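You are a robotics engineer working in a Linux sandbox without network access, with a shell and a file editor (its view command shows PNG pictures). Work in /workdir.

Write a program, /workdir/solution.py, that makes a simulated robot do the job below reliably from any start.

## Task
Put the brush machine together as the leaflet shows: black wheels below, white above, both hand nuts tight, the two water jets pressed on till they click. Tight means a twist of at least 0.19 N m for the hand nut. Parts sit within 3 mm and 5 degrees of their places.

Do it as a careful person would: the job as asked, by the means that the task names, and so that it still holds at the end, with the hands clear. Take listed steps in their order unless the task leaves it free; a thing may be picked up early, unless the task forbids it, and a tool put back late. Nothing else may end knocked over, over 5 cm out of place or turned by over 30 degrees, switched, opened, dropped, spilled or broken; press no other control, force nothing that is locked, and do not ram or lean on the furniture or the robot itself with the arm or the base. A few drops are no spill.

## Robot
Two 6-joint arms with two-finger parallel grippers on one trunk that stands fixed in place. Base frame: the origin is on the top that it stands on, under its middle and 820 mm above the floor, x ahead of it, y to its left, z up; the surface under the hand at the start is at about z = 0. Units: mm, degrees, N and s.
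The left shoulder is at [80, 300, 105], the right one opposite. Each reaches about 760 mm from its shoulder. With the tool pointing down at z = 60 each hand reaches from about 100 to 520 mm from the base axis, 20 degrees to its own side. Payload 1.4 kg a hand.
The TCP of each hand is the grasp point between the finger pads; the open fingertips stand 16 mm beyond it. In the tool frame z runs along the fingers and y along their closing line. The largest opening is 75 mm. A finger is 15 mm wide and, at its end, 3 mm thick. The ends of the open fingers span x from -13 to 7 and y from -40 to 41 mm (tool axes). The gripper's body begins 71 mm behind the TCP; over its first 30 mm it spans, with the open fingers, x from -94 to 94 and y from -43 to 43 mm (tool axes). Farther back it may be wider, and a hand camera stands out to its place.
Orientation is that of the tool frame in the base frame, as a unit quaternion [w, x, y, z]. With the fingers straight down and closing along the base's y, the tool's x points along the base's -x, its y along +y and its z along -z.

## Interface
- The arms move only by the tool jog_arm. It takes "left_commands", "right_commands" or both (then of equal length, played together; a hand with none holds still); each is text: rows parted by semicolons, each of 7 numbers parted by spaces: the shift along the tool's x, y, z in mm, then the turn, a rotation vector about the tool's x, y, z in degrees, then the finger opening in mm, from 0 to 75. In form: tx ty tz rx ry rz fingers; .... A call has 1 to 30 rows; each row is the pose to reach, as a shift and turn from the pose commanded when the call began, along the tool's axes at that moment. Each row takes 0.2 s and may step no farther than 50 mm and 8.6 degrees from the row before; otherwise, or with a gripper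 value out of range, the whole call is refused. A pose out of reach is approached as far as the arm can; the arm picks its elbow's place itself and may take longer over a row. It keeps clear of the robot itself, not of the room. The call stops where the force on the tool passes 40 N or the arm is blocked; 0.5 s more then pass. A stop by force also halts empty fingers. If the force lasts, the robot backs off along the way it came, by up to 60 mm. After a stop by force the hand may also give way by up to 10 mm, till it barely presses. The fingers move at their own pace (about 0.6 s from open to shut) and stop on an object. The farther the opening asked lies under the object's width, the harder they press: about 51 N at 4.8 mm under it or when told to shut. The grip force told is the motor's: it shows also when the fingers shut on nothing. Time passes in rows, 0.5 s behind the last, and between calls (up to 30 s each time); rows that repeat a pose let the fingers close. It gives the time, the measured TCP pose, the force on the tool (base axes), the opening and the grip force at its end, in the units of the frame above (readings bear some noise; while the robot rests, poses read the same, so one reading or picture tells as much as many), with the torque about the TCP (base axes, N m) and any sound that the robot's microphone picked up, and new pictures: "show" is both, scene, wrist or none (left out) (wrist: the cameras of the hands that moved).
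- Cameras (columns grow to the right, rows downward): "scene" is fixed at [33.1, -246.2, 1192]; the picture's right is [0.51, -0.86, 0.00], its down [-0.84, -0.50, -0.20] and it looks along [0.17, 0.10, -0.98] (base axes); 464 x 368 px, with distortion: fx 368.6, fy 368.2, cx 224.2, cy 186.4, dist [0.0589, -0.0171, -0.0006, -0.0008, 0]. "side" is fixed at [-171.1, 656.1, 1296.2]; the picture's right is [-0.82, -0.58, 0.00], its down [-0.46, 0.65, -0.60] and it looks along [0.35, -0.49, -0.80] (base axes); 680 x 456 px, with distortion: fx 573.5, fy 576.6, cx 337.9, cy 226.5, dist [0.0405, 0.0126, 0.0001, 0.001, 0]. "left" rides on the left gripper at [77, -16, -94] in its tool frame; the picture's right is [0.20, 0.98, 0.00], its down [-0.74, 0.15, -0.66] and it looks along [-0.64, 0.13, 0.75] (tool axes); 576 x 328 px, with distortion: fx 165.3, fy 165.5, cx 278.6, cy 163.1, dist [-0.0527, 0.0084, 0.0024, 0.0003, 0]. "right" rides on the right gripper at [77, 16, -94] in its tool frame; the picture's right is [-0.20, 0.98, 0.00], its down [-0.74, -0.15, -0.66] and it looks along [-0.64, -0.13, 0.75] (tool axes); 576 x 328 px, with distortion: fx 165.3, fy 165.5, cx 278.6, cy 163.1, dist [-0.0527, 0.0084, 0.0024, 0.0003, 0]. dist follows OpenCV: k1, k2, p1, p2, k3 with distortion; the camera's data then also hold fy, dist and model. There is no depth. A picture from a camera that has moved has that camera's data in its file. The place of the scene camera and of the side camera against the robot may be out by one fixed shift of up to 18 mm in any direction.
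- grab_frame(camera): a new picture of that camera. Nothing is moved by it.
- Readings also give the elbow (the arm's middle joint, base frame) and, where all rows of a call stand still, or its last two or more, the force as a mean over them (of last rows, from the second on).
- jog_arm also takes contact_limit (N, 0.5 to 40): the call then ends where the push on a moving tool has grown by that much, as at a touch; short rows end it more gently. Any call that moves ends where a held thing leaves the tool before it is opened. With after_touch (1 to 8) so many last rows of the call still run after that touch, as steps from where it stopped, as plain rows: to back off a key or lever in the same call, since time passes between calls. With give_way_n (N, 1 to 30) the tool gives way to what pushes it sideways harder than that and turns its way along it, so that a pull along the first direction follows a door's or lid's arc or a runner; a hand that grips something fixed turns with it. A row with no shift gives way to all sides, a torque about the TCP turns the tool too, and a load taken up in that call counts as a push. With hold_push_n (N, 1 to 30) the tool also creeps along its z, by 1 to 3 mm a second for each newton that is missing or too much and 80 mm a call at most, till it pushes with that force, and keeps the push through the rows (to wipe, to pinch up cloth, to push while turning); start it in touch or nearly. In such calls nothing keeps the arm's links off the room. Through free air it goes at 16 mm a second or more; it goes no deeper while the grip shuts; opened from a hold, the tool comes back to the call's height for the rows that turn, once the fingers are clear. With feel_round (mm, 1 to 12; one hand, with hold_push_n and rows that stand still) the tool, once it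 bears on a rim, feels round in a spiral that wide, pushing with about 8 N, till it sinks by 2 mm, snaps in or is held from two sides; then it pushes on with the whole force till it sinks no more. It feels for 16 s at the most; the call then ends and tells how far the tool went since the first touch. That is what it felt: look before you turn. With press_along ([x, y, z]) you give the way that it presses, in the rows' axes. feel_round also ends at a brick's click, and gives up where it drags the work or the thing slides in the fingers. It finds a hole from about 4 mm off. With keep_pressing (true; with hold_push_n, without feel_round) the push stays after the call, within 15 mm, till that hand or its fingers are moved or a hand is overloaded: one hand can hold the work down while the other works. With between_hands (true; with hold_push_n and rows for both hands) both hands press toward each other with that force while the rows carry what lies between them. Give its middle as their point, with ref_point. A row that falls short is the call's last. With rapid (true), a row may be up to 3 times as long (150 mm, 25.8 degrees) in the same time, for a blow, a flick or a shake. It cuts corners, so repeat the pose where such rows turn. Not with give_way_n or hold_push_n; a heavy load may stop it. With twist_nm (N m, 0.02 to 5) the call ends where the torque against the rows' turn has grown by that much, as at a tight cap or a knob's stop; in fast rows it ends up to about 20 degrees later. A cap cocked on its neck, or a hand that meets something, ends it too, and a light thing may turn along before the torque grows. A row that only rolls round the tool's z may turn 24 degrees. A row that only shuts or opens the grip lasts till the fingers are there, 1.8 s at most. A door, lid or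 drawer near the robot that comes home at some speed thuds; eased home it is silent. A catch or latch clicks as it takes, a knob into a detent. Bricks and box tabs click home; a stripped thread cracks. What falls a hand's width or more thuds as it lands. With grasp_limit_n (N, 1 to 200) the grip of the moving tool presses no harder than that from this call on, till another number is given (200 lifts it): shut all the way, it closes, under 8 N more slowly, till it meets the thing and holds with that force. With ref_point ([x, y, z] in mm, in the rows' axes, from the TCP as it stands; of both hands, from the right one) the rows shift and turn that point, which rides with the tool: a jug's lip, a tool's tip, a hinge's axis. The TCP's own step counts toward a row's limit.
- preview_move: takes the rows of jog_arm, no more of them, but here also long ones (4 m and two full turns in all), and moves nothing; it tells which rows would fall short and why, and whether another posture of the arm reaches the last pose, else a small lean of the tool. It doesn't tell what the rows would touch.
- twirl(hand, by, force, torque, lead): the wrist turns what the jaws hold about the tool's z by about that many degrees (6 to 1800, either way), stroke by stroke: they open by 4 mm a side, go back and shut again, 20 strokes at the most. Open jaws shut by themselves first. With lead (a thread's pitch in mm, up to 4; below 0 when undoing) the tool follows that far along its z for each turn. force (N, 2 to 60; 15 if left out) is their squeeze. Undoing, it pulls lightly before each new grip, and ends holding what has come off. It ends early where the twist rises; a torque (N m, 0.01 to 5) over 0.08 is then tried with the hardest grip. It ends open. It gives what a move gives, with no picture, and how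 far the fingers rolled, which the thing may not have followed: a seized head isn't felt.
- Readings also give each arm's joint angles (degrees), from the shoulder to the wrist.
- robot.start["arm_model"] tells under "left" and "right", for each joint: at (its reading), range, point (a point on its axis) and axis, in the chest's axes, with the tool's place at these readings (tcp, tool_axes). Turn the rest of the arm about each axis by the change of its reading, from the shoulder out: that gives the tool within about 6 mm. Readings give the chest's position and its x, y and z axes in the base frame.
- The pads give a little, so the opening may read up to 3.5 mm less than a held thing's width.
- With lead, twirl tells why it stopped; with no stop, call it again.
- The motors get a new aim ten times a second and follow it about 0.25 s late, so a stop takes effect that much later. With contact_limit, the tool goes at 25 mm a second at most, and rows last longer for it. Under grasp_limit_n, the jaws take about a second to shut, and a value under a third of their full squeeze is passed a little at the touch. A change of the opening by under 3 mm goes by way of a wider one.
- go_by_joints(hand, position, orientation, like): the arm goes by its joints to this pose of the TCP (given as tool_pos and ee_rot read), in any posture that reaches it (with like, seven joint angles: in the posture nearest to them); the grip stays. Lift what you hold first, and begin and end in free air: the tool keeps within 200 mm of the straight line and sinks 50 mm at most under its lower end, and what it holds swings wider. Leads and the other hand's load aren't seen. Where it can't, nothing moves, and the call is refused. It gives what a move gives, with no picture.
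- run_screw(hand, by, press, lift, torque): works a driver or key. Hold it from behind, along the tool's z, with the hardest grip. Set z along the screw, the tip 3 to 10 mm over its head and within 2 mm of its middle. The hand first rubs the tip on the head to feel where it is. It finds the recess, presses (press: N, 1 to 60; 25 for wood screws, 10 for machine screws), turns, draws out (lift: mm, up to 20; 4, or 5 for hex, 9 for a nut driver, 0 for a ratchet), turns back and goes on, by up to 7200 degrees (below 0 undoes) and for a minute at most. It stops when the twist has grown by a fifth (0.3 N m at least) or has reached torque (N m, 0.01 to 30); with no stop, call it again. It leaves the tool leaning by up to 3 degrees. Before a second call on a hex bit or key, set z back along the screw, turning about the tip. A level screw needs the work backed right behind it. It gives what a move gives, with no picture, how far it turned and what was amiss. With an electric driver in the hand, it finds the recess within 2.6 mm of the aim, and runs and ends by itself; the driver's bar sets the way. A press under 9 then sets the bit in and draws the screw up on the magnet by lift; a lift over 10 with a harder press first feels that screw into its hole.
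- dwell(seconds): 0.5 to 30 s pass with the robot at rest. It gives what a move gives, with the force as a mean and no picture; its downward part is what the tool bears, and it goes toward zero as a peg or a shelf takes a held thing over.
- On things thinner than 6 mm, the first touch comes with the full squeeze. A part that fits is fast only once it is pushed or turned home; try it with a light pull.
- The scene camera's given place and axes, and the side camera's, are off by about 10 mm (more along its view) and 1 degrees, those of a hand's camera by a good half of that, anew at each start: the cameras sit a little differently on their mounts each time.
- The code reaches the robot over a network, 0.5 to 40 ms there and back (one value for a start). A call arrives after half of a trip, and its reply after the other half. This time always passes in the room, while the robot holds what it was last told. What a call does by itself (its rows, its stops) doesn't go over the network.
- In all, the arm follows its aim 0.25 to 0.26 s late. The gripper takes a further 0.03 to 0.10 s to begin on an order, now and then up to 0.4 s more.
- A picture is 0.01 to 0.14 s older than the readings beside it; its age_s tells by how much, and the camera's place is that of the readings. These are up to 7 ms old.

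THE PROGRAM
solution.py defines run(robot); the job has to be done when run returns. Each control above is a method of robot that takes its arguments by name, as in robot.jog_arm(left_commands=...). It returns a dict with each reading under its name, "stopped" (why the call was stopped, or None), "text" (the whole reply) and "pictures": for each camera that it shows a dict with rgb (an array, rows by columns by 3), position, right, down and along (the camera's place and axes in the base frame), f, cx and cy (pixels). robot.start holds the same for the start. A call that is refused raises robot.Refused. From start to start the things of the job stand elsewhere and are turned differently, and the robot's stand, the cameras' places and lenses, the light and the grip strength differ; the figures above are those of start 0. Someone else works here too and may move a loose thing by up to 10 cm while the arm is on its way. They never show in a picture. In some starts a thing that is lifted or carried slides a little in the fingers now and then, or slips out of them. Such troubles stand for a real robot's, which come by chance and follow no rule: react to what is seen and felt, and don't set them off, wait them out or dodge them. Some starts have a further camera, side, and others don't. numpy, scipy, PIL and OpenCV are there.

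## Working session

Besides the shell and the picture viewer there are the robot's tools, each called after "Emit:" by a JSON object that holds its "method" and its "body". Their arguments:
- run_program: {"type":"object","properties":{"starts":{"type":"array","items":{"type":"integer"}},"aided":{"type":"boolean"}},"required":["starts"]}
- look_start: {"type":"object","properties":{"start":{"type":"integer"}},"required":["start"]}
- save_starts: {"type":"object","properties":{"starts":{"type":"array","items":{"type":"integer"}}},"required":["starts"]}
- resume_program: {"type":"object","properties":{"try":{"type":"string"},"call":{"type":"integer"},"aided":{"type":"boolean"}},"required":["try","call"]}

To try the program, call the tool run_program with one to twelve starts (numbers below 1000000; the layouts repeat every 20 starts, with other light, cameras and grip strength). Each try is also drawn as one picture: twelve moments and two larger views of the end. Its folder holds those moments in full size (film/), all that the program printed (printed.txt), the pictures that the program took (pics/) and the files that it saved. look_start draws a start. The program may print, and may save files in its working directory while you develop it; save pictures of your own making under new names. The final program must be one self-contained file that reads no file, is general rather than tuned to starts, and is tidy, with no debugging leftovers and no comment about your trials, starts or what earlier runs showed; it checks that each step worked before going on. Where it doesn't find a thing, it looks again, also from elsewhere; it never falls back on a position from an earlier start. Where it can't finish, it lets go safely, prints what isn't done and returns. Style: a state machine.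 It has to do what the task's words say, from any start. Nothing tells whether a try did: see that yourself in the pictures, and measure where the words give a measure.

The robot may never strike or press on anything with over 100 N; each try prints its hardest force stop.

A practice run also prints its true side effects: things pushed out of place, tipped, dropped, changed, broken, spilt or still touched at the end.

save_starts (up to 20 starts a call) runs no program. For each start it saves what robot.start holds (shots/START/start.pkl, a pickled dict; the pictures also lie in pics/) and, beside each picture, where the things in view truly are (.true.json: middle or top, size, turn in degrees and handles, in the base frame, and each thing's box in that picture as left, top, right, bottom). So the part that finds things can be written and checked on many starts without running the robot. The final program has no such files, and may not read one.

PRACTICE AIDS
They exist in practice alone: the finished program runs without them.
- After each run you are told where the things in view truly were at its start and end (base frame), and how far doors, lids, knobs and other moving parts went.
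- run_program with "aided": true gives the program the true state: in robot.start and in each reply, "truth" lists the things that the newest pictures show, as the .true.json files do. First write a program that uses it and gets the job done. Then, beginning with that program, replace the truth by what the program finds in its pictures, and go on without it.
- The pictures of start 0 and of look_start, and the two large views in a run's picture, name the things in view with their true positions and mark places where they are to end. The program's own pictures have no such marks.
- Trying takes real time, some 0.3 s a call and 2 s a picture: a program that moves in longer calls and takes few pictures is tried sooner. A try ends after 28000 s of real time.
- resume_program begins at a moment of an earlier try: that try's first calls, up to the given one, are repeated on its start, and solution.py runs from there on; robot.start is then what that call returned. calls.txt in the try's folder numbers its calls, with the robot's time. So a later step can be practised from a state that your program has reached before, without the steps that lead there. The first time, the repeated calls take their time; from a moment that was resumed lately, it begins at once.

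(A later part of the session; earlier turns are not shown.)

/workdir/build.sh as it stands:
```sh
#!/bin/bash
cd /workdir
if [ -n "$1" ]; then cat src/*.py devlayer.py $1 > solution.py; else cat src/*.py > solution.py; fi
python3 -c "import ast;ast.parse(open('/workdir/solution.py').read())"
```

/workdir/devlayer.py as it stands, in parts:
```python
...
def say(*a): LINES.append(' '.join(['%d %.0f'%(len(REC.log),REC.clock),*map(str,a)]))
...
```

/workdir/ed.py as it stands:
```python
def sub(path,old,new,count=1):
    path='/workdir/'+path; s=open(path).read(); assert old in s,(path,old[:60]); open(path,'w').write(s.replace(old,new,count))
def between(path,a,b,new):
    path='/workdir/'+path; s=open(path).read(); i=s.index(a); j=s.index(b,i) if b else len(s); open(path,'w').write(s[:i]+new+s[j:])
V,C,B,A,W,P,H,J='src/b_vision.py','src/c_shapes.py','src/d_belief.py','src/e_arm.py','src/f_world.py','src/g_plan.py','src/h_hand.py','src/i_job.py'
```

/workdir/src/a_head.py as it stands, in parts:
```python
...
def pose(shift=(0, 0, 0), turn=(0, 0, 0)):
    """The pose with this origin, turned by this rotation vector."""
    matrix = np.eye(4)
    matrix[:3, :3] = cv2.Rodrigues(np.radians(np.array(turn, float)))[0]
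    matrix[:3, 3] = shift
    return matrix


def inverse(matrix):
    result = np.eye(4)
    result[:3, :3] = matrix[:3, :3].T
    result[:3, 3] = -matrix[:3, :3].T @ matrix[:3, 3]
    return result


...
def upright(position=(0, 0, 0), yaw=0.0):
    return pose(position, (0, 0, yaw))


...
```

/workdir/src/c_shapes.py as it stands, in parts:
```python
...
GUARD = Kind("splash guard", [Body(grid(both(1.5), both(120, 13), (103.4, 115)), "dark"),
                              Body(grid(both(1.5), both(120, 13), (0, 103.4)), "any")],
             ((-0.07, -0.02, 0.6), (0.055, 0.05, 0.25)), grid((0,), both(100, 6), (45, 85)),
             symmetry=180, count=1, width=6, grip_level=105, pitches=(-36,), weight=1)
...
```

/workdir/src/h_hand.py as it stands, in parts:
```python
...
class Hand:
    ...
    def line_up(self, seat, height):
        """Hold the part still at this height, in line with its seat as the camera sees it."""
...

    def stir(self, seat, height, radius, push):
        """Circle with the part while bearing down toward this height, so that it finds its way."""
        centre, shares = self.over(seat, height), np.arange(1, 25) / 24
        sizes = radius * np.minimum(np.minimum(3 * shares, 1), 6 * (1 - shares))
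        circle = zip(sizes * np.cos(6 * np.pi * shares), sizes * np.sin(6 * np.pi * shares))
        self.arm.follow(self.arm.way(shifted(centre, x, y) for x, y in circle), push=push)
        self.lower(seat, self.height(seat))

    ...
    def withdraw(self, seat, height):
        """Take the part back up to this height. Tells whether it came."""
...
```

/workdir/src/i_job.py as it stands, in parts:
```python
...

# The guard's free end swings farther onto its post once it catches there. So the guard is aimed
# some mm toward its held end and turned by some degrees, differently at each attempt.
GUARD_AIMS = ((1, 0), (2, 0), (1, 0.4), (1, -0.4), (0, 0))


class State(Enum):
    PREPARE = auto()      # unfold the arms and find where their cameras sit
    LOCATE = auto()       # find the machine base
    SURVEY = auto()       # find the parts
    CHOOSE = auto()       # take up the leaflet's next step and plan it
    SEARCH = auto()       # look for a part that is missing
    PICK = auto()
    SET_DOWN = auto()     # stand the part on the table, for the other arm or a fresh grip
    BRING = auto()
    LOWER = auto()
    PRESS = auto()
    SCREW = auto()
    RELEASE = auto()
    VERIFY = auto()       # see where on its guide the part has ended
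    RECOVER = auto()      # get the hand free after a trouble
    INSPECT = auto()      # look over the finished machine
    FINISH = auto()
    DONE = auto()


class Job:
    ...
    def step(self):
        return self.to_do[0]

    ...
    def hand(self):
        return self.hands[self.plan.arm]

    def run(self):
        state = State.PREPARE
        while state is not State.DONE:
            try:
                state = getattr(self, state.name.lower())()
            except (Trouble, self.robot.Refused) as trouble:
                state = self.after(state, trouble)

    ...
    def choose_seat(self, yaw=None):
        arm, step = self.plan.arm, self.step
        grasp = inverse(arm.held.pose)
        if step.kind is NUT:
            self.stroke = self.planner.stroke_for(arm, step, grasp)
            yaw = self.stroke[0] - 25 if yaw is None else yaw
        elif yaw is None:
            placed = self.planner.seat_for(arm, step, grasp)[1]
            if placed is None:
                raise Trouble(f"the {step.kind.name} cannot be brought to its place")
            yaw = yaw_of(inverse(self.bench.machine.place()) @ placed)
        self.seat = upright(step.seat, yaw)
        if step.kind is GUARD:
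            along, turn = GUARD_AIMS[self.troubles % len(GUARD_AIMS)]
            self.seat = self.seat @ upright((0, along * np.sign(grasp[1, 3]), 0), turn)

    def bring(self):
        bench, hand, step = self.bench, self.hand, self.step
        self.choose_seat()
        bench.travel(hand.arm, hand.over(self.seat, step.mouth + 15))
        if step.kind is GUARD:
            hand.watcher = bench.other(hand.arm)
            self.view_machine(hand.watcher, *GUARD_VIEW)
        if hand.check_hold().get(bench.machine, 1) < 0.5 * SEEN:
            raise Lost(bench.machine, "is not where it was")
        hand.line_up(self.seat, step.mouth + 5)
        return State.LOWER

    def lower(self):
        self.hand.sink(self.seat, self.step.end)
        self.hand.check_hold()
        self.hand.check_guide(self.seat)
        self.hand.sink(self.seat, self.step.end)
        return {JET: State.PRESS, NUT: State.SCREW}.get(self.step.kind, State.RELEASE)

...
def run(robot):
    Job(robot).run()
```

```bash
cd /workdir; export OMP_NUM_THREADS=1; cat > e11.py <<'E'
from ed import *
sub(J,'''
# The guard's free end swings farther onto its post once it catches there. So the guard is aimed
# some mm toward its held end and turned by some degrees, differently at each attempt.
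GUARD_AIMS = ((1, 0), (2, 0), (1, 0.4), (1, -0.4), (0, 0))
''','')
sub(J,'''        if step.kind is GUARD:
            along, turn = GUARD_AIMS[self.troubles % len(GUARD_AIMS)]
            self.seat = self.seat @ upright((0, along * np.sign(grasp[1, 3]), 0), turn)
''','')
sub(J,'''    BRING = auto()
''','''    BRING = auto()
    SLOT_IN = auto()      # get both ends of the guard into their posts
''')
sub(J,'''        hand.line_up(self.seat, step.mouth + 5)
        return State.LOWER
''','''        if step.kind is GUARD:
            return State.SLOT_IN
        hand.line_up(self.seat, step.mouth + 5)
        return State.LOWER

    def slot_in(self):
        self.hand.slot_in(self.seat, self.step.mouth)
        return State.LOWER
''')
sub(H,'''    def stir(self, seat''','''    def slot_in(self, seat, mouth):
        """Dip the guard's free end into its slot, slide it up to the slot's end, and only then lower the held end."""
        onward = -np.sign(inverse(self.arm.held.pose)[1, 3])

        def canted(along, dip):
            return seat @ pose((0, onward * along, 0), (-onward * dip, 0, 0))

        self.line_up(canted(-5, 3), mouth + 12)
        for along, dip, depth in ((-5, 3, 6), (3, 3, 6), (1.5, 0, 14)):
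            self.lower(canted(along, dip), mouth - depth)

    def stir(self, seat''')
E
python3 e11.py; cat > exp6.py <<'E'
def dev_run(robot):
    J=Job(robot); J.to_do=J.to_do[-1:]; Job.inspect=lambda j:State.FINISH
    ERR=[(0,0),(0,2.5),(0,-2.5),(2,1),(-2,-1),(0,0)]; k=[0]
    cs=Job.choose_seat
    def choose_seat(j,*a):
        cs(j,*a); j.seat=pose((*ERR[k[0]],0))@j.seat
    Job.choose_seat=choose_seat
    rel=Job.release
    def release(j):
        say('IN',ERR[k[0]],'troubles',j.troubles)
        if k[0]==len(ERR)-1: return rel(j)
        k[0]+=1; j.troubles=0
        if not j.hand.withdraw(j.seat,j.step.mouth+15): return rel(j)
        return State.BRING
    Job.release=release
    J.run()
E
./build.sh exp6.py; cat > tmp/fk.py <<'E'
E
timeout 500 python3 fake.py 2 -7; grep -c . tmp/trace.txt; tail -n 32 tmp/trace.txt | cut -c1-170
```

```text
181 266 The brush machine is together.
313
165 239   settle [ 0.1 -0.1 -0.2 -0.1 -0.  -0. ] droop [-0.5 -0.  -0.9 -0.1 -0.5 -0.7]
166 239   look l macbas:1.00 splpan:1.00 solbru:1.00 watjet:1.00 watjet:1.00 blawhe:1.00 blawhe:1.00 sparin:1.00 sparin:1.00 whiwhe:1.00 whiwhe:1.00 cladis:1.00 cladis:1.
167 239   look r macbas:1.00 splpan:1.00 solbru:1.00 watjet:1.00 watjet:1.00 blawhe:1.00 blawhe:1.00 sparin:1.00 sparin:1.00 whiwhe:1.00 whiwhe:1.00 cladis:1.00 cladis:1.
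168 241    !! None {'heard': ''}
168 241   lower to 44.0  h 43.9 off [-0.2  0.6 44.  -0.1 -5.7  0. ] F[ 0.4 -0.4 -0.1] w5.0 T[ 519. -466.   70.] y-90.0 t0
169 242    !! None {'heard': ''}
169 242   lower to 44.0  h 43.6 off [-0.1  0.6 43.7 -0.1 -5.6  0. ] F[ 0.4 -0.4 -0.1] w5.0 T[ 519. -466.   70.] y-90.0 t0
170 244    !! None {'heard': ''}
170 244   lower to 36.0  h 36.1 off [ 0.4 -0.8 36.1 -0.  -5.1 -0.1] F[ 0.4 -0.4 -0.1] w5.0 T[ 519. -466.   70.] y-90.0 t0
170 244 > lower
171 246    !! None {'heard': ''}
171 246   lower to 24.1  h 24.1 off [-0.4  1.  24.1 -0.1 -2.9  0.2] F[ 0.4 -0.4 -0.1] w5.0 T[ 519. -466.   70.] y-90.0 t0
172 248    !! None {'heard': ''}
172 248   lower to 12.1  h 12.0 off [-0.4  0.5 12.  -0.1 -1.1  0. ] F[ 0.4 -0.4 -0.1] w5.0 T[ 519. -466.   70.] y-90.0 t0
173 249    !! None {'heard': ''}
173 249   lower to -0.0  h -0.1 off [-0.4  0.5 -0.1 -0.1  0.   0. ] F[ 0.4 -0.4 -0.1] w5.0 T[ 519. -466.   70.] y-90.0 t0
174 249   look l macbas:1.00 splpan:1.00 solbru:1.00 watjet:1.00 watjet:1.00 blawhe:1.00 blawhe:1.00 sparin:1.00 sparin:1.00 whiwhe:1.00 whiwhe:1.00 cladis:1.00 cladis:1.
175 249   look r macbas:1.00 splpan:1.00 solbru:1.00 watjet:1.00 watjet:1.00 blawhe:1.00 blawhe:1.00 sparin:1.00 sparin:1.00 whiwhe:1.00 whiwhe:1.00 cladis:1.00 cladis:1.
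175 249 IN (0, 0) troubles 0
175 249 > release
176 250    !! None {'heard': ''}
176 250   fingers 34.0 F[ 0.4 -0.4 -0.1] w34.0
177 252    !! None {'heard': ''}
177 252 > verify
178 252   look l macbas:1.00 splpan:1.00 solbru:1.00 watjet:1.00 watjet:1.00 blawhe:1.00 blawhe:1.00 sparin:1.00 sparin:1.00 whiwhe:1.00 whiwhe:1.00 cladis:1.00 cladis:1.
178 252 > choose
178 252 > finish
179 258    !! None {'heard': ''}
180 260    !! None {'heard': ''}
181 266    !! None {'heard': ''}
181 266 TROUBLE The brush machine is together.
181 266 cpu 8
```

Emit:
{"method": "run_program", "body": {"starts": [121,122,125,113,74,15], "aided": true}}

```text
start 121: the program ran to its end; ended at 441 s after 259 calls; force stops 0; side effects: none; picture: runs/016_start121/film.png
truly, at the start (base frame, mm): brush machine base middle [354.0, -166.0, 113.0], turned -90.0 degrees; splash pan middle [470.0, 346.0, 21.0], turned -87.0 degrees; sole brush middle [424.0, -361.0, 30.0], turned -90.0 degrees; splash guard middle [519.0, -466.0, 70.0], turned -90.0 degrees; black brush wheel middle [353.0, 405.0, 29.0], turned -87.0 degrees; spacer ring middle [270.0, 400.0, 19.0], turned -87.0 degrees; white brush wheel middle [429.0, -449.0, 29.0], turned -90.0 degrees; clamp disc middle [331.0, -376.0, 17.0], turned -90.0 degrees; black brush wheel middle [360.0, 285.0, 29.0], turned -87.0 degrees; spacer ring middle [273.0, 330.0, 19.0], turned -87.0 degrees; white brush wheel middle [429.0, -554.0, 29.0], turned -90.0 degrees; clamp disc middle [331.0, -456.0, 17.0], turned -90.0 degrees; hand nut middle [267.0, -476.0, 23.0], turned -90.0 degrees; water jet middle [277.0, 265.0, 27.0], turned -87.0 degrees; hand nut middle [267.0, -556.0, 23.0], turned -90.0 degrees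; water jet middle [280.0, 210.0, 27.0], turned -87.0 degrees
truly, at the end (base frame, mm): brush machine base middle [354.0, -167.0, 113.0], turned -90.0 degrees; splash pan middle [470.0, 346.0, 21.0], turned -87.0 degrees; sole brush middle [424.0, -362.0, 30.0], turned -90.0 degrees; splash guard middle [428.0, -168.0, 140.0], turned 90.0 degrees; black brush wheel middle [353.0, 405.0, 29.0], turned -87.0 degrees; spacer ring middle [270.0, 400.0, 19.0], turned -87.0 degrees; white brush wheel middle [429.0, -450.0, 29.0], turned -90.0 degrees; clamp disc middle [331.0, -377.0, 17.0], turned -90.0 degrees; black brush wheel middle [360.0, 285.0, 29.0], turned -87.0 degrees; spacer ring middle [273.0, 330.0, 19.0], turned -87.0 degrees; white brush wheel middle [429.0, -555.0, 29.0], turned -90.0 degrees; clamp disc middle [331.0, -457.0, 17.0], turned -90.0 degrees; hand nut middle [267.0, -477.0, 23.0], turned -90.0 degrees; water jet middle [277.0, 265.0, 27.0], turned -87.0 degrees; hand nut middle [267.0, -557.0, 23.0], turned -90.0 degrees; water jet middle [280.0, 210.0, 27.0], turned -87.0 degrees
259 441 The brush machine is together.

start 122: the program ran to its end; ended at 270 s after 141 calls; force stops 0; side effects: none; picture: runs/016_start122/film.png
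truly, at the start (base frame, mm): brush machine base middle [354.0, -166.0, 113.0], turned -90.0 degrees; splash pan middle [449.0, 336.0, 21.0], turned -89.0 degrees; sole brush middle [424.0, -361.0, 30.0], turned -90.0 degrees; splash guard middle [519.0, -466.0, 70.0], turned -90.0 degrees; black brush wheel middle [334.0, 399.0, 29.0], turned -89.0 degrees; spacer ring middle [250.0, 397.0, 19.0], turned -89.0 degrees; white brush wheel middle [429.0, -449.0, 29.0], turned -90.0 degrees; clamp disc middle [331.0, -376.0, 17.0], turned -90.0 degrees; black brush wheel middle [337.0, 279.0, 29.0], turned -89.0 degrees; spacer ring middle [252.0, 327.0, 19.0], turned -89.0 degrees; white brush wheel middle [429.0, -554.0, 29.0], turned -90.0 degrees; clamp disc middle [331.0, -456.0, 17.0], turned -90.0 degrees; hand nut middle [267.0, -476.0, 23.0], turned -90.0 degrees; water jet middle [253.0, 262.0, 27.0], turned -89.0 degrees; hand nut middle [267.0, -556.0, 23.0], turned -90.0 degrees; water jet middle [254.0, 207.0, 27.0], turned -89.0 degrees
truly, at the end (base frame, mm): brush machine base middle [354.0, -166.0, 113.0], turned -90.0 degrees; splash pan middle [449.0, 336.0, 21.0], turned -89.0 degrees; sole brush middle [424.0, -361.0, 30.0], turned -90.0 degrees; splash guard middle [428.0, -167.0, 140.0], turned 90.0 degrees; black brush wheel middle [334.0, 399.0, 29.0], turned -89.0 degrees; spacer ring middle [250.0, 397.0, 19.0], turned -89.0 degrees; white brush wheel middle [429.0, -449.0, 29.0], turned -90.0 degrees; clamp disc middle [331.0, -376.0, 17.0], turned -90.0 degrees; black brush wheel middle [337.0, 279.0, 29.0], turned -89.0 degrees; spacer ring middle [252.0, 327.0, 19.0], turned -89.0 degrees; white brush wheel middle [429.0,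 -554.0, 29.0], turned -90.0 degrees; clamp disc middle [331.0, -456.0, 17.0], turned -90.0 degrees; hand nut middle [267.0, -477.0, 23.0], turned -90.0 degrees; water jet middle [253.0, 262.0, 27.0], turned -89.0 degrees; hand nut middle [267.0, -557.0, 23.0], turned -90.0 degrees; water jet middle [254.0, 207.0, 27.0], turned -89.0 degrees
141 270 The brush machine is together.

start 125: the program ran to its end; ended at 733 s after 439 calls; force stops 0; side effects: none; picture: runs/016_start125/film.png
truly, at the start (base frame, mm): brush machine base middle [354.0, -166.0, 113.0], turned -90.0 degrees; splash pan middle [463.0, 325.0, 21.0], turned -88.0 degrees; sole brush middle [424.0, -361.0, 30.0], turned -90.0 degrees; splash guard middle [519.0, -466.0, 70.0], turned -90.0 degrees; black brush wheel middle [347.0, 385.0, 29.0], turned -88.0 degrees; spacer ring middle [263.0, 382.0, 19.0], turned -88.0 degrees; white brush wheel middle [429.0, -449.0, 29.0], turned -90.0 degrees; clamp disc middle [331.0, -376.0, 17.0], turned -90.0 degrees; black brush wheel middle [352.0, 265.0, 29.0], turned -88.0 degrees; spacer ring middle [266.0, 312.0, 19.0], turned -88.0 degrees; white brush wheel middle [429.0, -554.0, 29.0], turned -90.0 degrees; clamp disc middle [331.0, -456.0, 17.0], turned -90.0 degrees; hand nut middle [267.0, -476.0, 23.0], turned -90.0 degrees; water jet middle [269.0, 247.0, 27.0], turned -88.0 degrees; hand nut middle [267.0, -556.0, 23.0], turned -90.0 degrees; water jet middle [271.0, 192.0, 27.0], turned -88.0 degrees
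truly, at the end (base frame, mm): brush machine base middle [354.0, -167.0, 113.0], turned -90.0 degrees; splash pan middle [463.0, 325.0, 21.0], turned -88.0 degrees; sole brush middle [424.0, -362.0, 30.0], turned -90.0 degrees; splash guard middle [428.0, -167.0, 140.0], turned 90.0 degrees; black brush wheel middle [347.0, 385.0, 29.0], turned -88.0 degrees; spacer ring middle [263.0, 382.0, 19.0], turned -88.0 degrees; white brush wheel middle [429.0, -450.0, 29.0], turned -90.0 degrees; clamp disc middle [331.0, -377.0, 17.0], turned -90.0 degrees; black brush wheel middle [352.0, 265.0, 29.0], turned -88.0 degrees; spacer ring middle [266.0, 312.0, 19.0], turned -88.0 degrees; white brush wheel middle [429.0, -555.0, 29.0], turned -90.0 degrees; clamp disc middle [331.0, -457.0, 17.0], turned -90.0 degrees; hand nut middle [267.0, -477.0, 23.0], turned -90.0 degrees; water jet middle [269.0, 247.0, 27.0], turned -88.0 degrees; hand nut middle [267.0, -557.0, 23.0], turned -90.0 degrees; water jet middle [271.0, 192.0, 27.0], turned -88.0 degrees
175 324 lower: the splash guard has missed its guide
295 511 lower: the splash guard has missed its guide
337 577 lower: the splash guard has missed its guide
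439 733 The brush machine is together.

start 113: the program ran to its end; ended at 563 s after 335 calls; force stops 0; side effects: none; picture: runs/016_start113/film.png
truly, at the start (base frame, mm): brush machine base middle [354.0, -166.0, 113.0], turned -90.0 degrees; splash pan middle [428.0, 326.0, 21.0], turned -93.0 degrees; sole brush middle [424.0, -361.0, 30.0], turned -90.0 degrees; splash guard middle [519.0, -466.0, 70.0], turned -90.0 degrees; black brush wheel middle [319.0, 396.0, 29.0], turned -93.0 degrees; spacer ring middle [235.0, 401.0, 19.0], turned -93.0 degrees; white brush wheel middle [429.0, -449.0, 29.0], turned -90.0 degrees; clamp disc middle [331.0, -376.0, 17.0], turned -90.0 degrees; black brush wheel middle [313.0, 277.0, 29.0], turned -93.0 degrees; spacer ring middle [231.0, 331.0, 19.0], turned -93.0 degrees; white brush wheel middle [429.0, -554.0, 29.0], turned -90.0 degrees; clamp disc middle [331.0, -456.0, 17.0], turned -90.0 degrees; hand nut middle [267.0, -476.0, 23.0], turned -90.0 degrees; water jet middle [228.0, 266.0, 27.0], turned -93.0 degrees; hand nut middle [267.0, -556.0, 23.0], turned -90.0 degrees; water jet middle [225.0, 211.0, 27.0], turned -93.0 degrees
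truly, at the end (base frame, mm): brush machine base middle [354.0, -166.0, 113.0], turned -90.0 degrees; splash pan middle [428.0, 326.0, 21.0], turned -93.0 degrees; sole brush middle [424.0, -361.0, 30.0], turned -90.0 degrees; splash guard middle [428.0, -166.0, 140.0], turned 90.0 degrees; black brush wheel middle [319.0, 396.0, 29.0], turned -93.0 degrees; spacer ring middle [235.0, 401.0, 19.0], turned -93.0 degrees; white brush wheel middle [429.0, -449.0, 29.0], turned -90.0 degrees; clamp disc middle [331.0, -376.0, 17.0], turned -90.0 degrees; black brush wheel middle [313.0, 277.0, 29.0], turned -93.0 degrees; spacer ring middle [231.0, 331.0, 19.0], turned -93.0 degrees; white brush wheel middle [429.0, -554.0, 29.0], turned -90.0 degrees; clamp disc middle [331.0, -456.0, 17.0], turned -90.0 degrees; hand nut middle [267.0, -476.0, 23.0], turned -90.0 degrees; water jet middle [228.0, 266.0, 27.0], turned -93.0 degrees; hand nut middle [267.0, -556.0, 23.0], turned -90.0 degrees; water jet middle [225.0, 211.0, 27.0], turned -93.0 degrees
95 190 lower: the splash guard has missed its guide
159 292 lower: the splash guard does not go down
180 319 lower: the splash guard has missed its guide
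201 347 lower: the splash guard has missed its guide
319 532 lower: the splash guard does not go down
335 563 The brush machine is together.

start 74: the program ran to its end; ended at 518 s after 308 calls; force stops 0; side effects: none; picture: runs/016_start74/film.png
truly, at the start (base frame, mm): brush machine base middle [354.0, -166.0, 113.0], turned -90.0 degrees; splash pan middle [440.0, 339.0, 21.0], turned -82.0 degrees; sole brush middle [424.0, -361.0, 30.0], turned -90.0 degrees; splash guard middle [519.0, -466.0, 70.0], turned -90.0 degrees; black brush wheel middle [319.0, 387.0, 29.0], turned -82.0 degrees; spacer ring middle [236.0, 375.0, 19.0], turned -82.0 degrees; white brush wheel middle [429.0, -449.0, 29.0], turned -90.0 degrees; clamp disc middle [331.0, -376.0, 17.0], turned -90.0 degrees; black brush wheel middle [336.0, 269.0, 29.0], turned -82.0 degrees; spacer ring middle [246.0, 306.0, 19.0], turned -82.0 degrees; white brush wheel middle [429.0, -554.0, 29.0], turned -90.0 degrees; clamp disc middle [331.0, -456.0, 17.0], turned -90.0 degrees; hand nut middle [267.0, -476.0, 23.0], turned -90.0 degrees; water jet middle [255.0, 242.0, 27.0], turned -82.0 degrees; hand nut middle [267.0, -556.0, 23.0], turned -90.0 degrees; water jet middle [263.0, 187.0, 27.0], turned -82.0 degrees
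truly, at the end (base frame, mm): brush machine base middle [354.0, -167.0, 113.0], turned -90.0 degrees; splash pan middle [440.0, 339.0, 21.0], turned -82.0 degrees; sole brush middle [424.0, -362.0, 30.0], turned -90.0 degrees; splash guard middle [427.0, -168.0, 140.0], turned 90.0 degrees; black brush wheel middle [319.0, 387.0, 29.0], turned -82.0 degrees; spacer ring middle [236.0, 375.0, 19.0], turned -82.0 degrees; white brush wheel middle [429.0, -450.0, 29.0], turned -90.0 degrees; clamp disc middle [331.0, -377.0, 17.0], turned -90.0 degrees; black brush wheel middle [336.0, 269.0, 29.0], turned -82.0 degrees; spacer ring middle [246.0, 306.0, 19.0], turned -82.0 degrees; white brush wheel middle [429.0, -555.0, 29.0], turned -90.0 degrees; clamp disc middle [331.0, -457.0, 17.0], turned -90.0 degrees; hand nut middle [267.0, -477.0, 23.0], turned -90.0 degrees; water jet middle [255.0, 242.0, 27.0], turned -82.0 degrees; hand nut middle [267.0, -557.0, 23.0], turned -90.0 degrees; water jet middle [263.0, 187.0, 27.0], turned -82.0 degrees
206 357 lower: the splash guard has missed its guide
308 518 The brush machine is together.

start 15: the program ran to its end; ended at 515 s after 296 calls; force stops 0; side effects: none; picture: runs/016_start15/film.png
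truly, at the start (base frame, mm): brush machine base middle [354.0, -166.0, 113.0], turned -90.0 degrees; splash pan middle [456.0, 330.0, 21.0], turned -92.0 degrees; sole brush middle [424.0, -361.0, 30.0], turned -90.0 degrees; splash guard middle [519.0, -466.0, 70.0], turned -90.0 degrees; black brush wheel middle [346.0, 399.0, 29.0], turned -92.0 degrees; spacer ring middle [262.0, 402.0, 19.0], turned -92.0 degrees; white brush wheel middle [429.0, -449.0, 29.0], turned -90.0 degrees; clamp disc middle [331.0, -376.0, 17.0], turned -90.0 degrees; black brush wheel middle [341.0, 279.0, 29.0], turned -92.0 degrees; spacer ring middle [259.0, 332.0, 19.0], turned -92.0 degrees; white brush wheel middle [429.0, -554.0, 29.0], turned -90.0 degrees; clamp disc middle [331.0, -456.0, 17.0], turned -90.0 degrees; hand nut middle [267.0, -476.0, 23.0], turned -90.0 degrees; water jet middle [257.0, 267.0, 27.0], turned -92.0 degrees; hand nut middle [267.0, -556.0, 23.0], turned -90.0 degrees; water jet middle [254.0, 212.0, 27.0], turned -92.0 degrees
truly, at the end (base frame, mm): brush machine base middle [354.0, -167.0, 113.0], turned -90.0 degrees; splash pan middle [456.0, 330.0, 21.0], turned -92.0 degrees; sole brush middle [424.0, -362.0, 30.0], turned -90.0 degrees; splash guard middle [428.0, -168.0, 140.0], turned 90.0 degrees; black brush wheel middle [346.0, 399.0, 29.0], turned -92.0 degrees; spacer ring middle [262.0, 402.0, 19.0], turned -92.0 degrees; white brush wheel middle [429.0, -450.0, 29.0], turned -90.0 degrees; clamp disc middle [331.0, -377.0, 17.0], turned -90.0 degrees; black brush wheel middle [341.0, 279.0, 29.0], turned -92.0 degrees; spacer ring middle [259.0, 332.0, 19.0], turned -92.0 degrees; white brush wheel middle [429.0,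 -555.0, 29.0], turned -90.0 degrees; clamp disc middle [331.0, -457.0, 17.0], turned -90.0 degrees; hand nut middle [267.0, -477.0, 23.0], turned -90.0 degrees; water jet middle [257.0, 267.0, 27.0], turned -92.0 degrees; hand nut middle [267.0, -557.0, 23.0], turned -90.0 degrees; water jet middle [254.0, 212.0, 27.0], turned -92.0 degrees
296 515 The brush machine is together.
```

```bash
cd /workdir; tail -n 3 solution.py; for s in 121 122 125 113 74 15; do echo == $s; grep -E " IN |TROUBLE" runs/016_start$s/trace.txt | cut -c1-100; done
```

```text
        return State.BRING
    Job.release=release
    J.run()
== 121
96 192 IN (0, 0) troubles 0
124 234 IN (0, 2.5) troubles 0
161 290 IN (0, -2.5) troubles 0
191 332 IN (2, 1) troubles 0
228 391 IN (-2, -1) troubles 0
253 424 IN (0, 0) troubles 0
259 441 TROUBLE The brush machine is together.
== 122
120 229 IN (0, 0) troubles 0
141 270 TROUBLE The brush machine is together.
== 125
127 244 IN (0, 0) troubles 0
175 324 TROUBLE lower: the splash guard has missed its guide
208 371 IN (0, 2.5) troubles 1
250 439 IN (0, -2.5) troubles 0
295 511 TROUBLE lower: the splash guard has missed its guide
337 577 TROUBLE lower: the splash guard has missed its guide
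365 618 IN (2, 1) troubles 2
399 668 IN (-2, -1) troubles 0
433 716 IN (0, 0) troubles 0
439 733 TROUBLE The brush machine is together.
== 113
95 190 TROUBLE lower: the splash guard has missed its guide
159 292 TROUBLE lower: the splash guard does not go down
180 319 TROUBLE lower: the splash guard has missed its guide
201 347 TROUBLE lower: the splash guard has missed its guide
257 435 IN (0, 0) troubles 4
319 532 TROUBLE lower: the splash guard does not go down
324 539 IN (0, 2.5) troubles 1
335 563 TROUBLE The brush machine is together.
== 74
96 188 IN (0, 0) troubles 0
131 243 IN (0, 2.5) troubles 0
176 312 IN (0, -2.5) troubles 0
206 357 TROUBLE lower: the splash guard has missed its guide
246 418 IN (2, 1) troubles 1
274 459 IN (-2, -1) troubles 0
302 501 IN (0, 0) troubles 0
308 518 TROUBLE The brush machine is together.
== 15
100 201 IN (0, 0) troubles 0
137 258 IN (0, 2.5) troubles 0
172 310 IN (0, -2.5) troubles 0
213 376 IN (2, 1) troubles 0
250 433 IN (-2, -1) troubles 0
290 498 IN (0, 0) troubles 0
296 515 TROUBLE The brush machine is together.
```

```bash
cd /workdir; awk '/> slot_in/{p=1} p' runs/016_start113/trace.txt | grep -E "lower to|stir|TROUBLE| IN |> slot|settle|MOVED" | sed 's/ w5\.[0-9]//; s/droop.*//' | cut -c1-150 | head -95
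```

```text
75 153 > slot_in
77 162   settle [ 0.8  0.7 -2.3  0.1  0.4 -0.2] 
81 170   settle [ 0.7 -0.6 -1.2 -0.2  0.1 -0.1] 
85 179   settle [ 0.1 -0.1 -0.  -0.1 -0.   0. ] 
88 181   lower to 44.0  h 44.8 off [ 0.9  0.8 44.9  0.2 -4.  -0. ] F[-1.   0.   1.4] T[ 420. -160.  184.] y91.0 t7
89 183   lower to 44.0  h 44.5 off [-0.1  1.8 44.7  0.1 -3.9  0.4] F[1.  1.7 0.9] T[ 419. -166.  184.] y92.0 t6
90 185   lower to 36.0  h 44.1 off [ 2.4  8.1 44.1  2.8 -4.1 -0.5] F[ 0.9 -2.1  6.4] T[ 421. -158.  184.] y91.0 t7
91 187   lower to 32.1  h 45.7 off [ 3.2  7.  45.7  2.6 -3.1 -0.4] F[-6.9 -1.5 -2.4] T[ 422. -158.  185.] y91.0 t5
92 189   lower to 32.1 {'push': 2} h 44.2 off [ 3.   6.2 44.2  2.3 -3.  -0.4] F[-2.5 -1.4  5. ] T[ 422. -157.  185.] y91.0 t5
93 190   lower to 44.2  h 45.7 off [ 2.6  7.7 45.7  2.4 -3.6 -0.3] F[ 7.6 -0.7  4.5] T[ 421. -157.  185.] y91.0 t6
95 190 TROUBLE lower: the splash guard has missed its guide
97 193   lower to 58.3 (0,) h 53.3 off [ 1.5  2.  53.3  0.4 -5.9  0.2] F[7.8 0.  4.2] T[ 418. -162.  192.] y91.0 t8
98 194   lower to 65.0 (0,) h 63.0 off [-0.2  0.5 63.   0.1 -6.1 -0.2] F[-2.9 -0.8 -5.3] T[ 416. -163.  201.] y91.0 t8
104 198 > slot_in
106 206   settle [-0.4 -0.2 -0.8 -0.2  0.2 -0.1] 
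110 215   settle [ 0.6 -0.5  3.4  0.2 -0.5 -0. ] 
114 223   settle [-0.3 -0.2  1.7 -0.  -0.2 -0. ] 
117 226   lower to 44.0  h 46.1 off [ 0.7  1.  46.2 -0.  -4.2  0.1] F[-0.9 -0.4 -0.2] T[ 420. -160.  185.] y91.0 t6
118 227   lower to 44.0  h 45.6 off [-0.1  1.9 45.8 -0.1 -4.1  0.3] F[ 0.5  2.  -0.5] T[ 420. -167.  185.] y92.0 t6
119 229   lower to 36.0  h 45.7 off [ 1.9  6.8 45.8  2.7 -4.3 -0.2] F[ 0.5 -2.2  4.6] T[ 421. -160.  185.] y91.0 t6
120 231   lower to 33.7  h 47.8 off [ 2.3  5.3 47.8  2.2 -3.3 -0.2] F[-7.  -2.4 -2.6] T[ 422. -160.  186.] y91.0 t5
121 233   lower to 33.7 {'push': 2} h 46.6 off [ 2.1  4.1 46.6  1.9 -3.2 -0.2] F[-3.5 -2.2  4.5] T[ 422. -160.  186.] y91.0 t5
122 234   lower to 46.6  h 48.9 off [ 2.   5.6 48.9  1.4 -4.3  0.1] F[7.4 0.1 4.7] T[ 421. -159.  188.] y91.0 t6
126 241   lower to 49.0  h 49.3 off [ 1.6  4.1 49.3  0.8 -4.3  0.3] F[2.5 1.2 1.1] T[ 421. -160.  188.] y91.0 t6
126 241   stir to 47.9 (2, 4) h 49.3 off [ 1.6  4.1 49.3  0.8 -4.3  0.3] F[2.5 1.2 1.1] T[ 421. -160.  188.] y91.0 t6
127 243   lower to 37.3  h 48.4 off [ 2.4  4.6 48.4  1.2 -4.9 -0. ] F[5.8 0.2 7.9] T[ 421. -159.  187.] y91.0 t7
128 245   lower to 37.3 {'push': 2} h 47.8 off [ 2.4  4.5 47.8  1.1 -4.8 -0.1] F[-1.2  0.2  7.3] T[ 421. -159.  187.] y91.0 t7
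129 246   lower to 47.8  h 50.7 off [ 2.7  3.8 50.7  0.6 -4.6  0.5] F[-6.2  0.2 -7.3] T[ 421. -161.  189.] y91.0 t6
133 253   lower to 49.0  h 52.0 off [ 1.   1.6 52.   0.1 -4.6  0.3] F[-7.6  2.  -6.8] T[ 420. -162.  191.] y91.0 t6
133 253   stir to 49.4 (3.5, 5.5) h 52.0 off [ 1.   1.6 52.   0.1 -4.6  0.3] F[-7.6  2.  -6.8] T[ 420. -162.  191.] y91.0 t6
134 255   lower to 40.0  h 46.9 off [ 1.9  5.8 46.9  1.6 -4.2 -0.4] F[2.5 0.  5.3] T[ 421. -158.  186.] y91.0 t6
135 256   lower to 40.0 {'push': 2} h 46.3 off [ 1.6  5.2 46.4  1.4 -4.1 -0.3] F[ 1.1 -0.2  5.8] T[ 421. -158.  186.] y91.0 t6
136 258   lower to 46.3  h 48.0 off [ 1.9  6.5 48.   1.7 -4.3 -0.2] F[-6.1  0.2 -6.2] T[ 421. -158.  186.] y91.0 t6
140 264   lower to 48.2  h 52.1 off [ 0.9  1.3 52.1  0.3 -4.3  0.2] F[-8.5 -0.3 -6.6] T[ 420. -162.  191.] y91.0 t6
140 264   stir to 46.4 (2, 4) h 52.1 off [ 0.9  1.3 52.1  0.3 -4.3  0.2] F[-8.5 -0.3 -6.6] T[ 420. -162.  191.] y91.0 t6
141 266   lower to 40.1  h 48.5 off [ 2.5  3.5 48.5  0.9 -4.6  0. ] F[ 5.2 -0.3  6. ] T[ 422. -160.  188.] y91.0 t6
142 268   lower to 40.1 {'push': 2} h 47.2 off [ 2.5  3.6 47.2  1.  -4.4 -0.2] F[ 2.6 -0.4  8.8] T[ 422. -160.  187.] y91.0 t6
143 269   lower to 47.2  h 49.7 off [ 2.1  3.5 49.8  0.7 -4.6  0.1] F[-7.5 -1.6 -6.4] T[ 421. -161.  188.] y91.0 t6
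147 276   lower to 48.2  h 50.9 off [-1.8  1.2 50.9  0.4 -5.8  0.1] F[-6.7  0.3 -7. ] T[ 416. -162.  190.] y91.0 t7
147 276   stir to 48.7 (5, 7) h 50.9 off [-1.8  1.2 50.9  0.4 -5.8  0.1] F[-6.7  0.3 -7. ] T[ 416. -162.  190.] y91.0 t7
148 278   lower to 38.9  h 48.0 off [ 1.4  4.4 48.   1.2 -4.8  0.4] F[-8.7  0.2 -4.5] T[ 420. -160.  188.] y92.0 t7
149 279   lower to 38.9 {'push': 2} h 47.1 off [ 0.9  4.7 47.1  1.1 -4.7  0.4] F[-1.9 -0.5  2.7] T[ 420. -160.  187.] y91.0 t7
150 280   lower to 47.1  h 50.1 off [ 0.2  1.4 50.1  0.4 -4.3  0.2] F[-8.2 -0.6 -6.8] T[ 419. -162.  189.] y91.0 t6
154 287   lower to 49.3  h 50.4 off [ 0.3  0.7 50.4  0.1 -6.2  0.1] F[-7.   0.4 -5.1] T[ 418. -163.  189.] y91.0 t8
154 287   stir to 49.7 (3.5, 5.5) h 50.4 off [ 0.3  0.7 50.4  0.1 -6.2  0.1] F[-7.   0.4 -5.1] T[ 418. -163.  189.] y91.0 t8
155 289   lower to 38.4  h 48.6 off [ 2.2  2.7 48.6  0.8 -4.8  0.2] F[-6.6 -1.  -3.6] T[ 421. -161.  188.] y91.0 t7
156 290   lower to 38.4 {'push': 2} h 47.2 off [ 2.2  3.8 47.2  0.9 -4.7 -0. ] F[ 0.4 -0.8  5.9] T[ 421. -160.  187.] y91.0 t6
157 292   lower to 47.2  h 49.7 off [ 2.9  1.7 49.7  0.7 -4.8  0.3] F[-7.2  0.1 -7. ] T[ 421. -162.  188.] y91.0 t6
159 292 TROUBLE lower: the splash guard does not go down
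161 294   lower to 60.8 (0,) h 57.0 off [ 0.3  0.  57.   0.2 -5.9 -0.2] F[ 5.5 -0.7  1.6] T[ 419. -164.  196.] y91.0 t7
162 296   lower to 65.0 (0,) h 62.6 off [ 1.7  0.8 62.6  0.1 -8.4  0. ] F[ 7.8 -0.2  3.5] T[ 417. -163.  202.] y91.0 t10
168 299 > slot_in
170 308   settle [-0.5  1.  -0.  -0.1  0.1  0.1] 
173 311   lower to 44.0  h 45.2 off [ 1.2 -0.8 45.2 -0.2 -4.1 -0.4] F[-0.1  0.2  2.1] T[ 421. -161.  184.] y91.0 t6
174 312   lower to 44.0  h 44.6 off [ 0.1 -0.8 44.6  0.1 -3.8  0.1] F[-3.9  0.9 -2.8] T[ 420. -169.  184.] y91.0 t6
175 314   lower to 36.0  h 43.9 off [ 1.8  6.  43.9  2.8 -4.  -0.5] F[-4.  -2.5  2.6] T[ 422. -161.  184.] y91.0 t6
176 316   lower to 31.9  h 45.2 off [ 1.9  5.2 45.2  2.5 -2.7 -0.4] F[-8.2 -2.  -1.9] T[ 423. -160.  184.] y91.0 t5
177 318   lower to 31.9 {'push': 2} h 44.5 off [ 2.3  4.4 44.6  2.3 -2.8 -0.5] F[ 1.5 -3.1  9.7] T[ 423. -160.  184.] y91.0 t5
178 319   lower to 44.5  h 46.8 off [ 1.7  6.1 46.8  2.1 -3.6 -0.3] F[ 7.5 -0.3  5.1] T[ 422. -159.  186.] y91.0 t5
180 319 TROUBLE lower: the splash guard has missed its guide
182 322   lower to 58.3 (0,) h 53.9 off [ 2.9  1.3 53.9  0.2 -6.1  0.2] F[ 8.1 -0.4  3.9] T[ 421. -163.  193.] y91.0 t7
183 324   lower to 65.0 (0,) h 60.8 off [ 1.5  1.4 60.8  0.3 -8.2 -0.3] F[ 6.7 -0.3  2.8] T[ 418. -163.  200.] y91.0 t10
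189 327 > slot_in
191 336   settle [ 0.5 -0.1  0.5 -0.  -0.2 -0. ] 
194 339   lower to 44.0  h 45.3 off [ 0.9  0.3 45.4 -0.1 -4.  -0.2] F[-0.6  0.5  1.4] T[ 421. -161.  185.] y91.0 t6
195 340   lower to 44.0  h 44.9 off [ 0.1  0.5 45.   0.  -3.8 -0.2] F[2.9 1.6 2. ] T[ 421. -169.  184.] y91.0 t6
196 342   lower to 36.0  h 44.1 off [ 1.8  7.5 44.2  2.9 -4.  -0.6] F[-2.2 -1.8  3. ] T[ 422. -160.  184.] y90.0 t6
197 344   lower to 32.1  h 45.5 off [ 2.2  5.9 45.5  2.6 -2.9 -0.5] F[-8.1 -2.  -3.1] T[ 423. -160.  184.] y90.0 t5
198 346   lower to 32.1 {'push': 2} h 44.4 off [ 2.   5.1 44.4  2.3 -2.8 -0.5] F[-5.4 -1.8  3.3] T[ 423. -160.  184.] y90.0 t5
199 347   lower to 44.4  h 46.2 off [ 1.4  7.  46.2  2.3 -3.4 -0.2] F[ 6.5 -0.5  4.9] T[ 423. -158.  185.] y91.0 t5
201 347 TROUBLE lower: the splash guard has missed its guide
203 350   lower to 58.4 (0,) h 53.8 off [ 2.   1.6 53.8  0.4 -5.7 -0. ] F[ 7.8 -0.6  2.9] T[ 421. -163.  192.] y91.0 t7
204 351   lower to 65.0 (0,) h 60.3 off [ 1.   1.6 60.3  0.2 -7.8  0.1] F[7.3 0.  3. ] T[ 418. -163.  199.] y91.0 t9
210 355 > slot_in
212 364   settle [-0.1 -0.6 -0.5 -0.   0.1  0. ] 
213 364   retrace MOVED splgua
216 372   settle [-0.4  0.1 -1.   0.   0.3  0. ] 
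220 380   settle [-0.1  0.5  0.4 -0.  -0.2 -0. ] 
223 383   lower to 44.0  h 53.3 off [ 0.7 -0.2 53.3  0.2 -7.1  0.1] F[-6.   0.7 -3.5] T[ 419. -163.  192.] y91.0 t9
224 384   lower to 44.0  h 49.3 off [-1.  -0.1 49.4  0.1 -6.4  0.3] F[-0.1  1.2  1.5] T[ 418. -170.  188.] y91.0 t8
225 386   lower to 36.0  h 40.1 off [ 1.5 -0.9 40.1  0.5 -5.7 -0.6] F[-4.4 -1.5 -4.1] T[ 421. -168.  178.] y90.0 t7
226 388   lower to 28.1  h 35.7 off [ 1.8 -2.4 35.7  0.  -4.2 -0.5] F[-8.  -1.7 -5.7] T[ 423. -167.  174.] y90.0 t6
227 390   lower to 28.1 {'push': 2} h 32.5 off [ 1.6 -3.1 32.5 -0.2 -3.9 -0.7] F[0.8 0.9 2.6] T[ 423. -167.  171.] y90.0 t5
228 390   lower to 32.5  h 38.7 off [ 1.7 -2.9 38.7 -0.1 -4.  -0.5] F[-5.8 -2.3 -6.1] T[ 423. -167.  176.] y90.0 t5
232 398   lower to 31.0  h 34.8 off [ 2.4 -2.8 34.8 -0.6 -3.9 -0.6] F[-6.4  0.3 -7.1] T[ 423. -167.  173.] y90.0 t5
232 398   stir to 36.6 (2, 4) h 34.8 off [ 2.4 -2.8 34.8 -0.6 -3.9 -0.6] F[-6.4  0.3 -7.1] T[ 423. -167.  173.] y90.0 t5
233 399   lower to 22.8  h 29.6 off [ 2.  -1.3 29.6 -0.2 -3.6 -0.6] F[ 3.7 -0.3  4.3] T[ 424. -166.  169.] y90.0 t5
234 400   lower to 22.8 {'push': 2} h 28.5 off [ 2.5 -2.3 28.5 -0.2 -3.6 -0.8] F[4.3 1.4 9.5] T[ 424. -166.  168.] y90.0 t5
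235 402   lower to 28.5  h 29.5 off [ 2.4 -1.6 29.5 -0.1 -3.6 -0.6] F[-6.7 -1.2 -8.7] T[ 424. -166.  168.] y90.0 t5
239 409   lower to 24.2  h 24.9 off [ 1.9 -2.1 24.9 -0.4 -3.1 -0.7] F[ 2.8  0.8 -0.9] T[ 425. -167.  164.] y90.0 t4
239 409   stir to 28.0 (3.5, 5.5) h 24.9 off [ 1.9 -2.1 24.9 -0.4 -3.1 -0.7] F[ 2.8  0.8 -0.9] T[ 425. -167.  164.] y90.0 t4
240 410   lower to 12.9  h 23.7 off [ 2.2 -2.8 23.7 -0.2 -2.7 -0.8] F[0.  1.8 3. ] T[ 425. -167.  164.] y90.0 t4
241 412   lower to 12.9 {'push': 2} h 23.5 off [ 2.5 -2.8 23.5 -0.3 -2.8 -0.8] F[-1.3 -0.2  4.9] T[ 425. -167.  164.] y90.0 t4
242 413   lower to 23.5  h 24.3 off [ 2.1 -2.8 24.3 -0.1 -2.9 -0.8] F[8.  0.5 2.1] T[ 425. -167.  164.] y90.0 t4
246 420   lower to 23.3  h 24.0 off [ 3.1 -2.3 24.  -0.2 -3.3 -0.7] F[-3.7 -0.4 -5.9] T[ 425. -167.  163.] y90.0 t4
```

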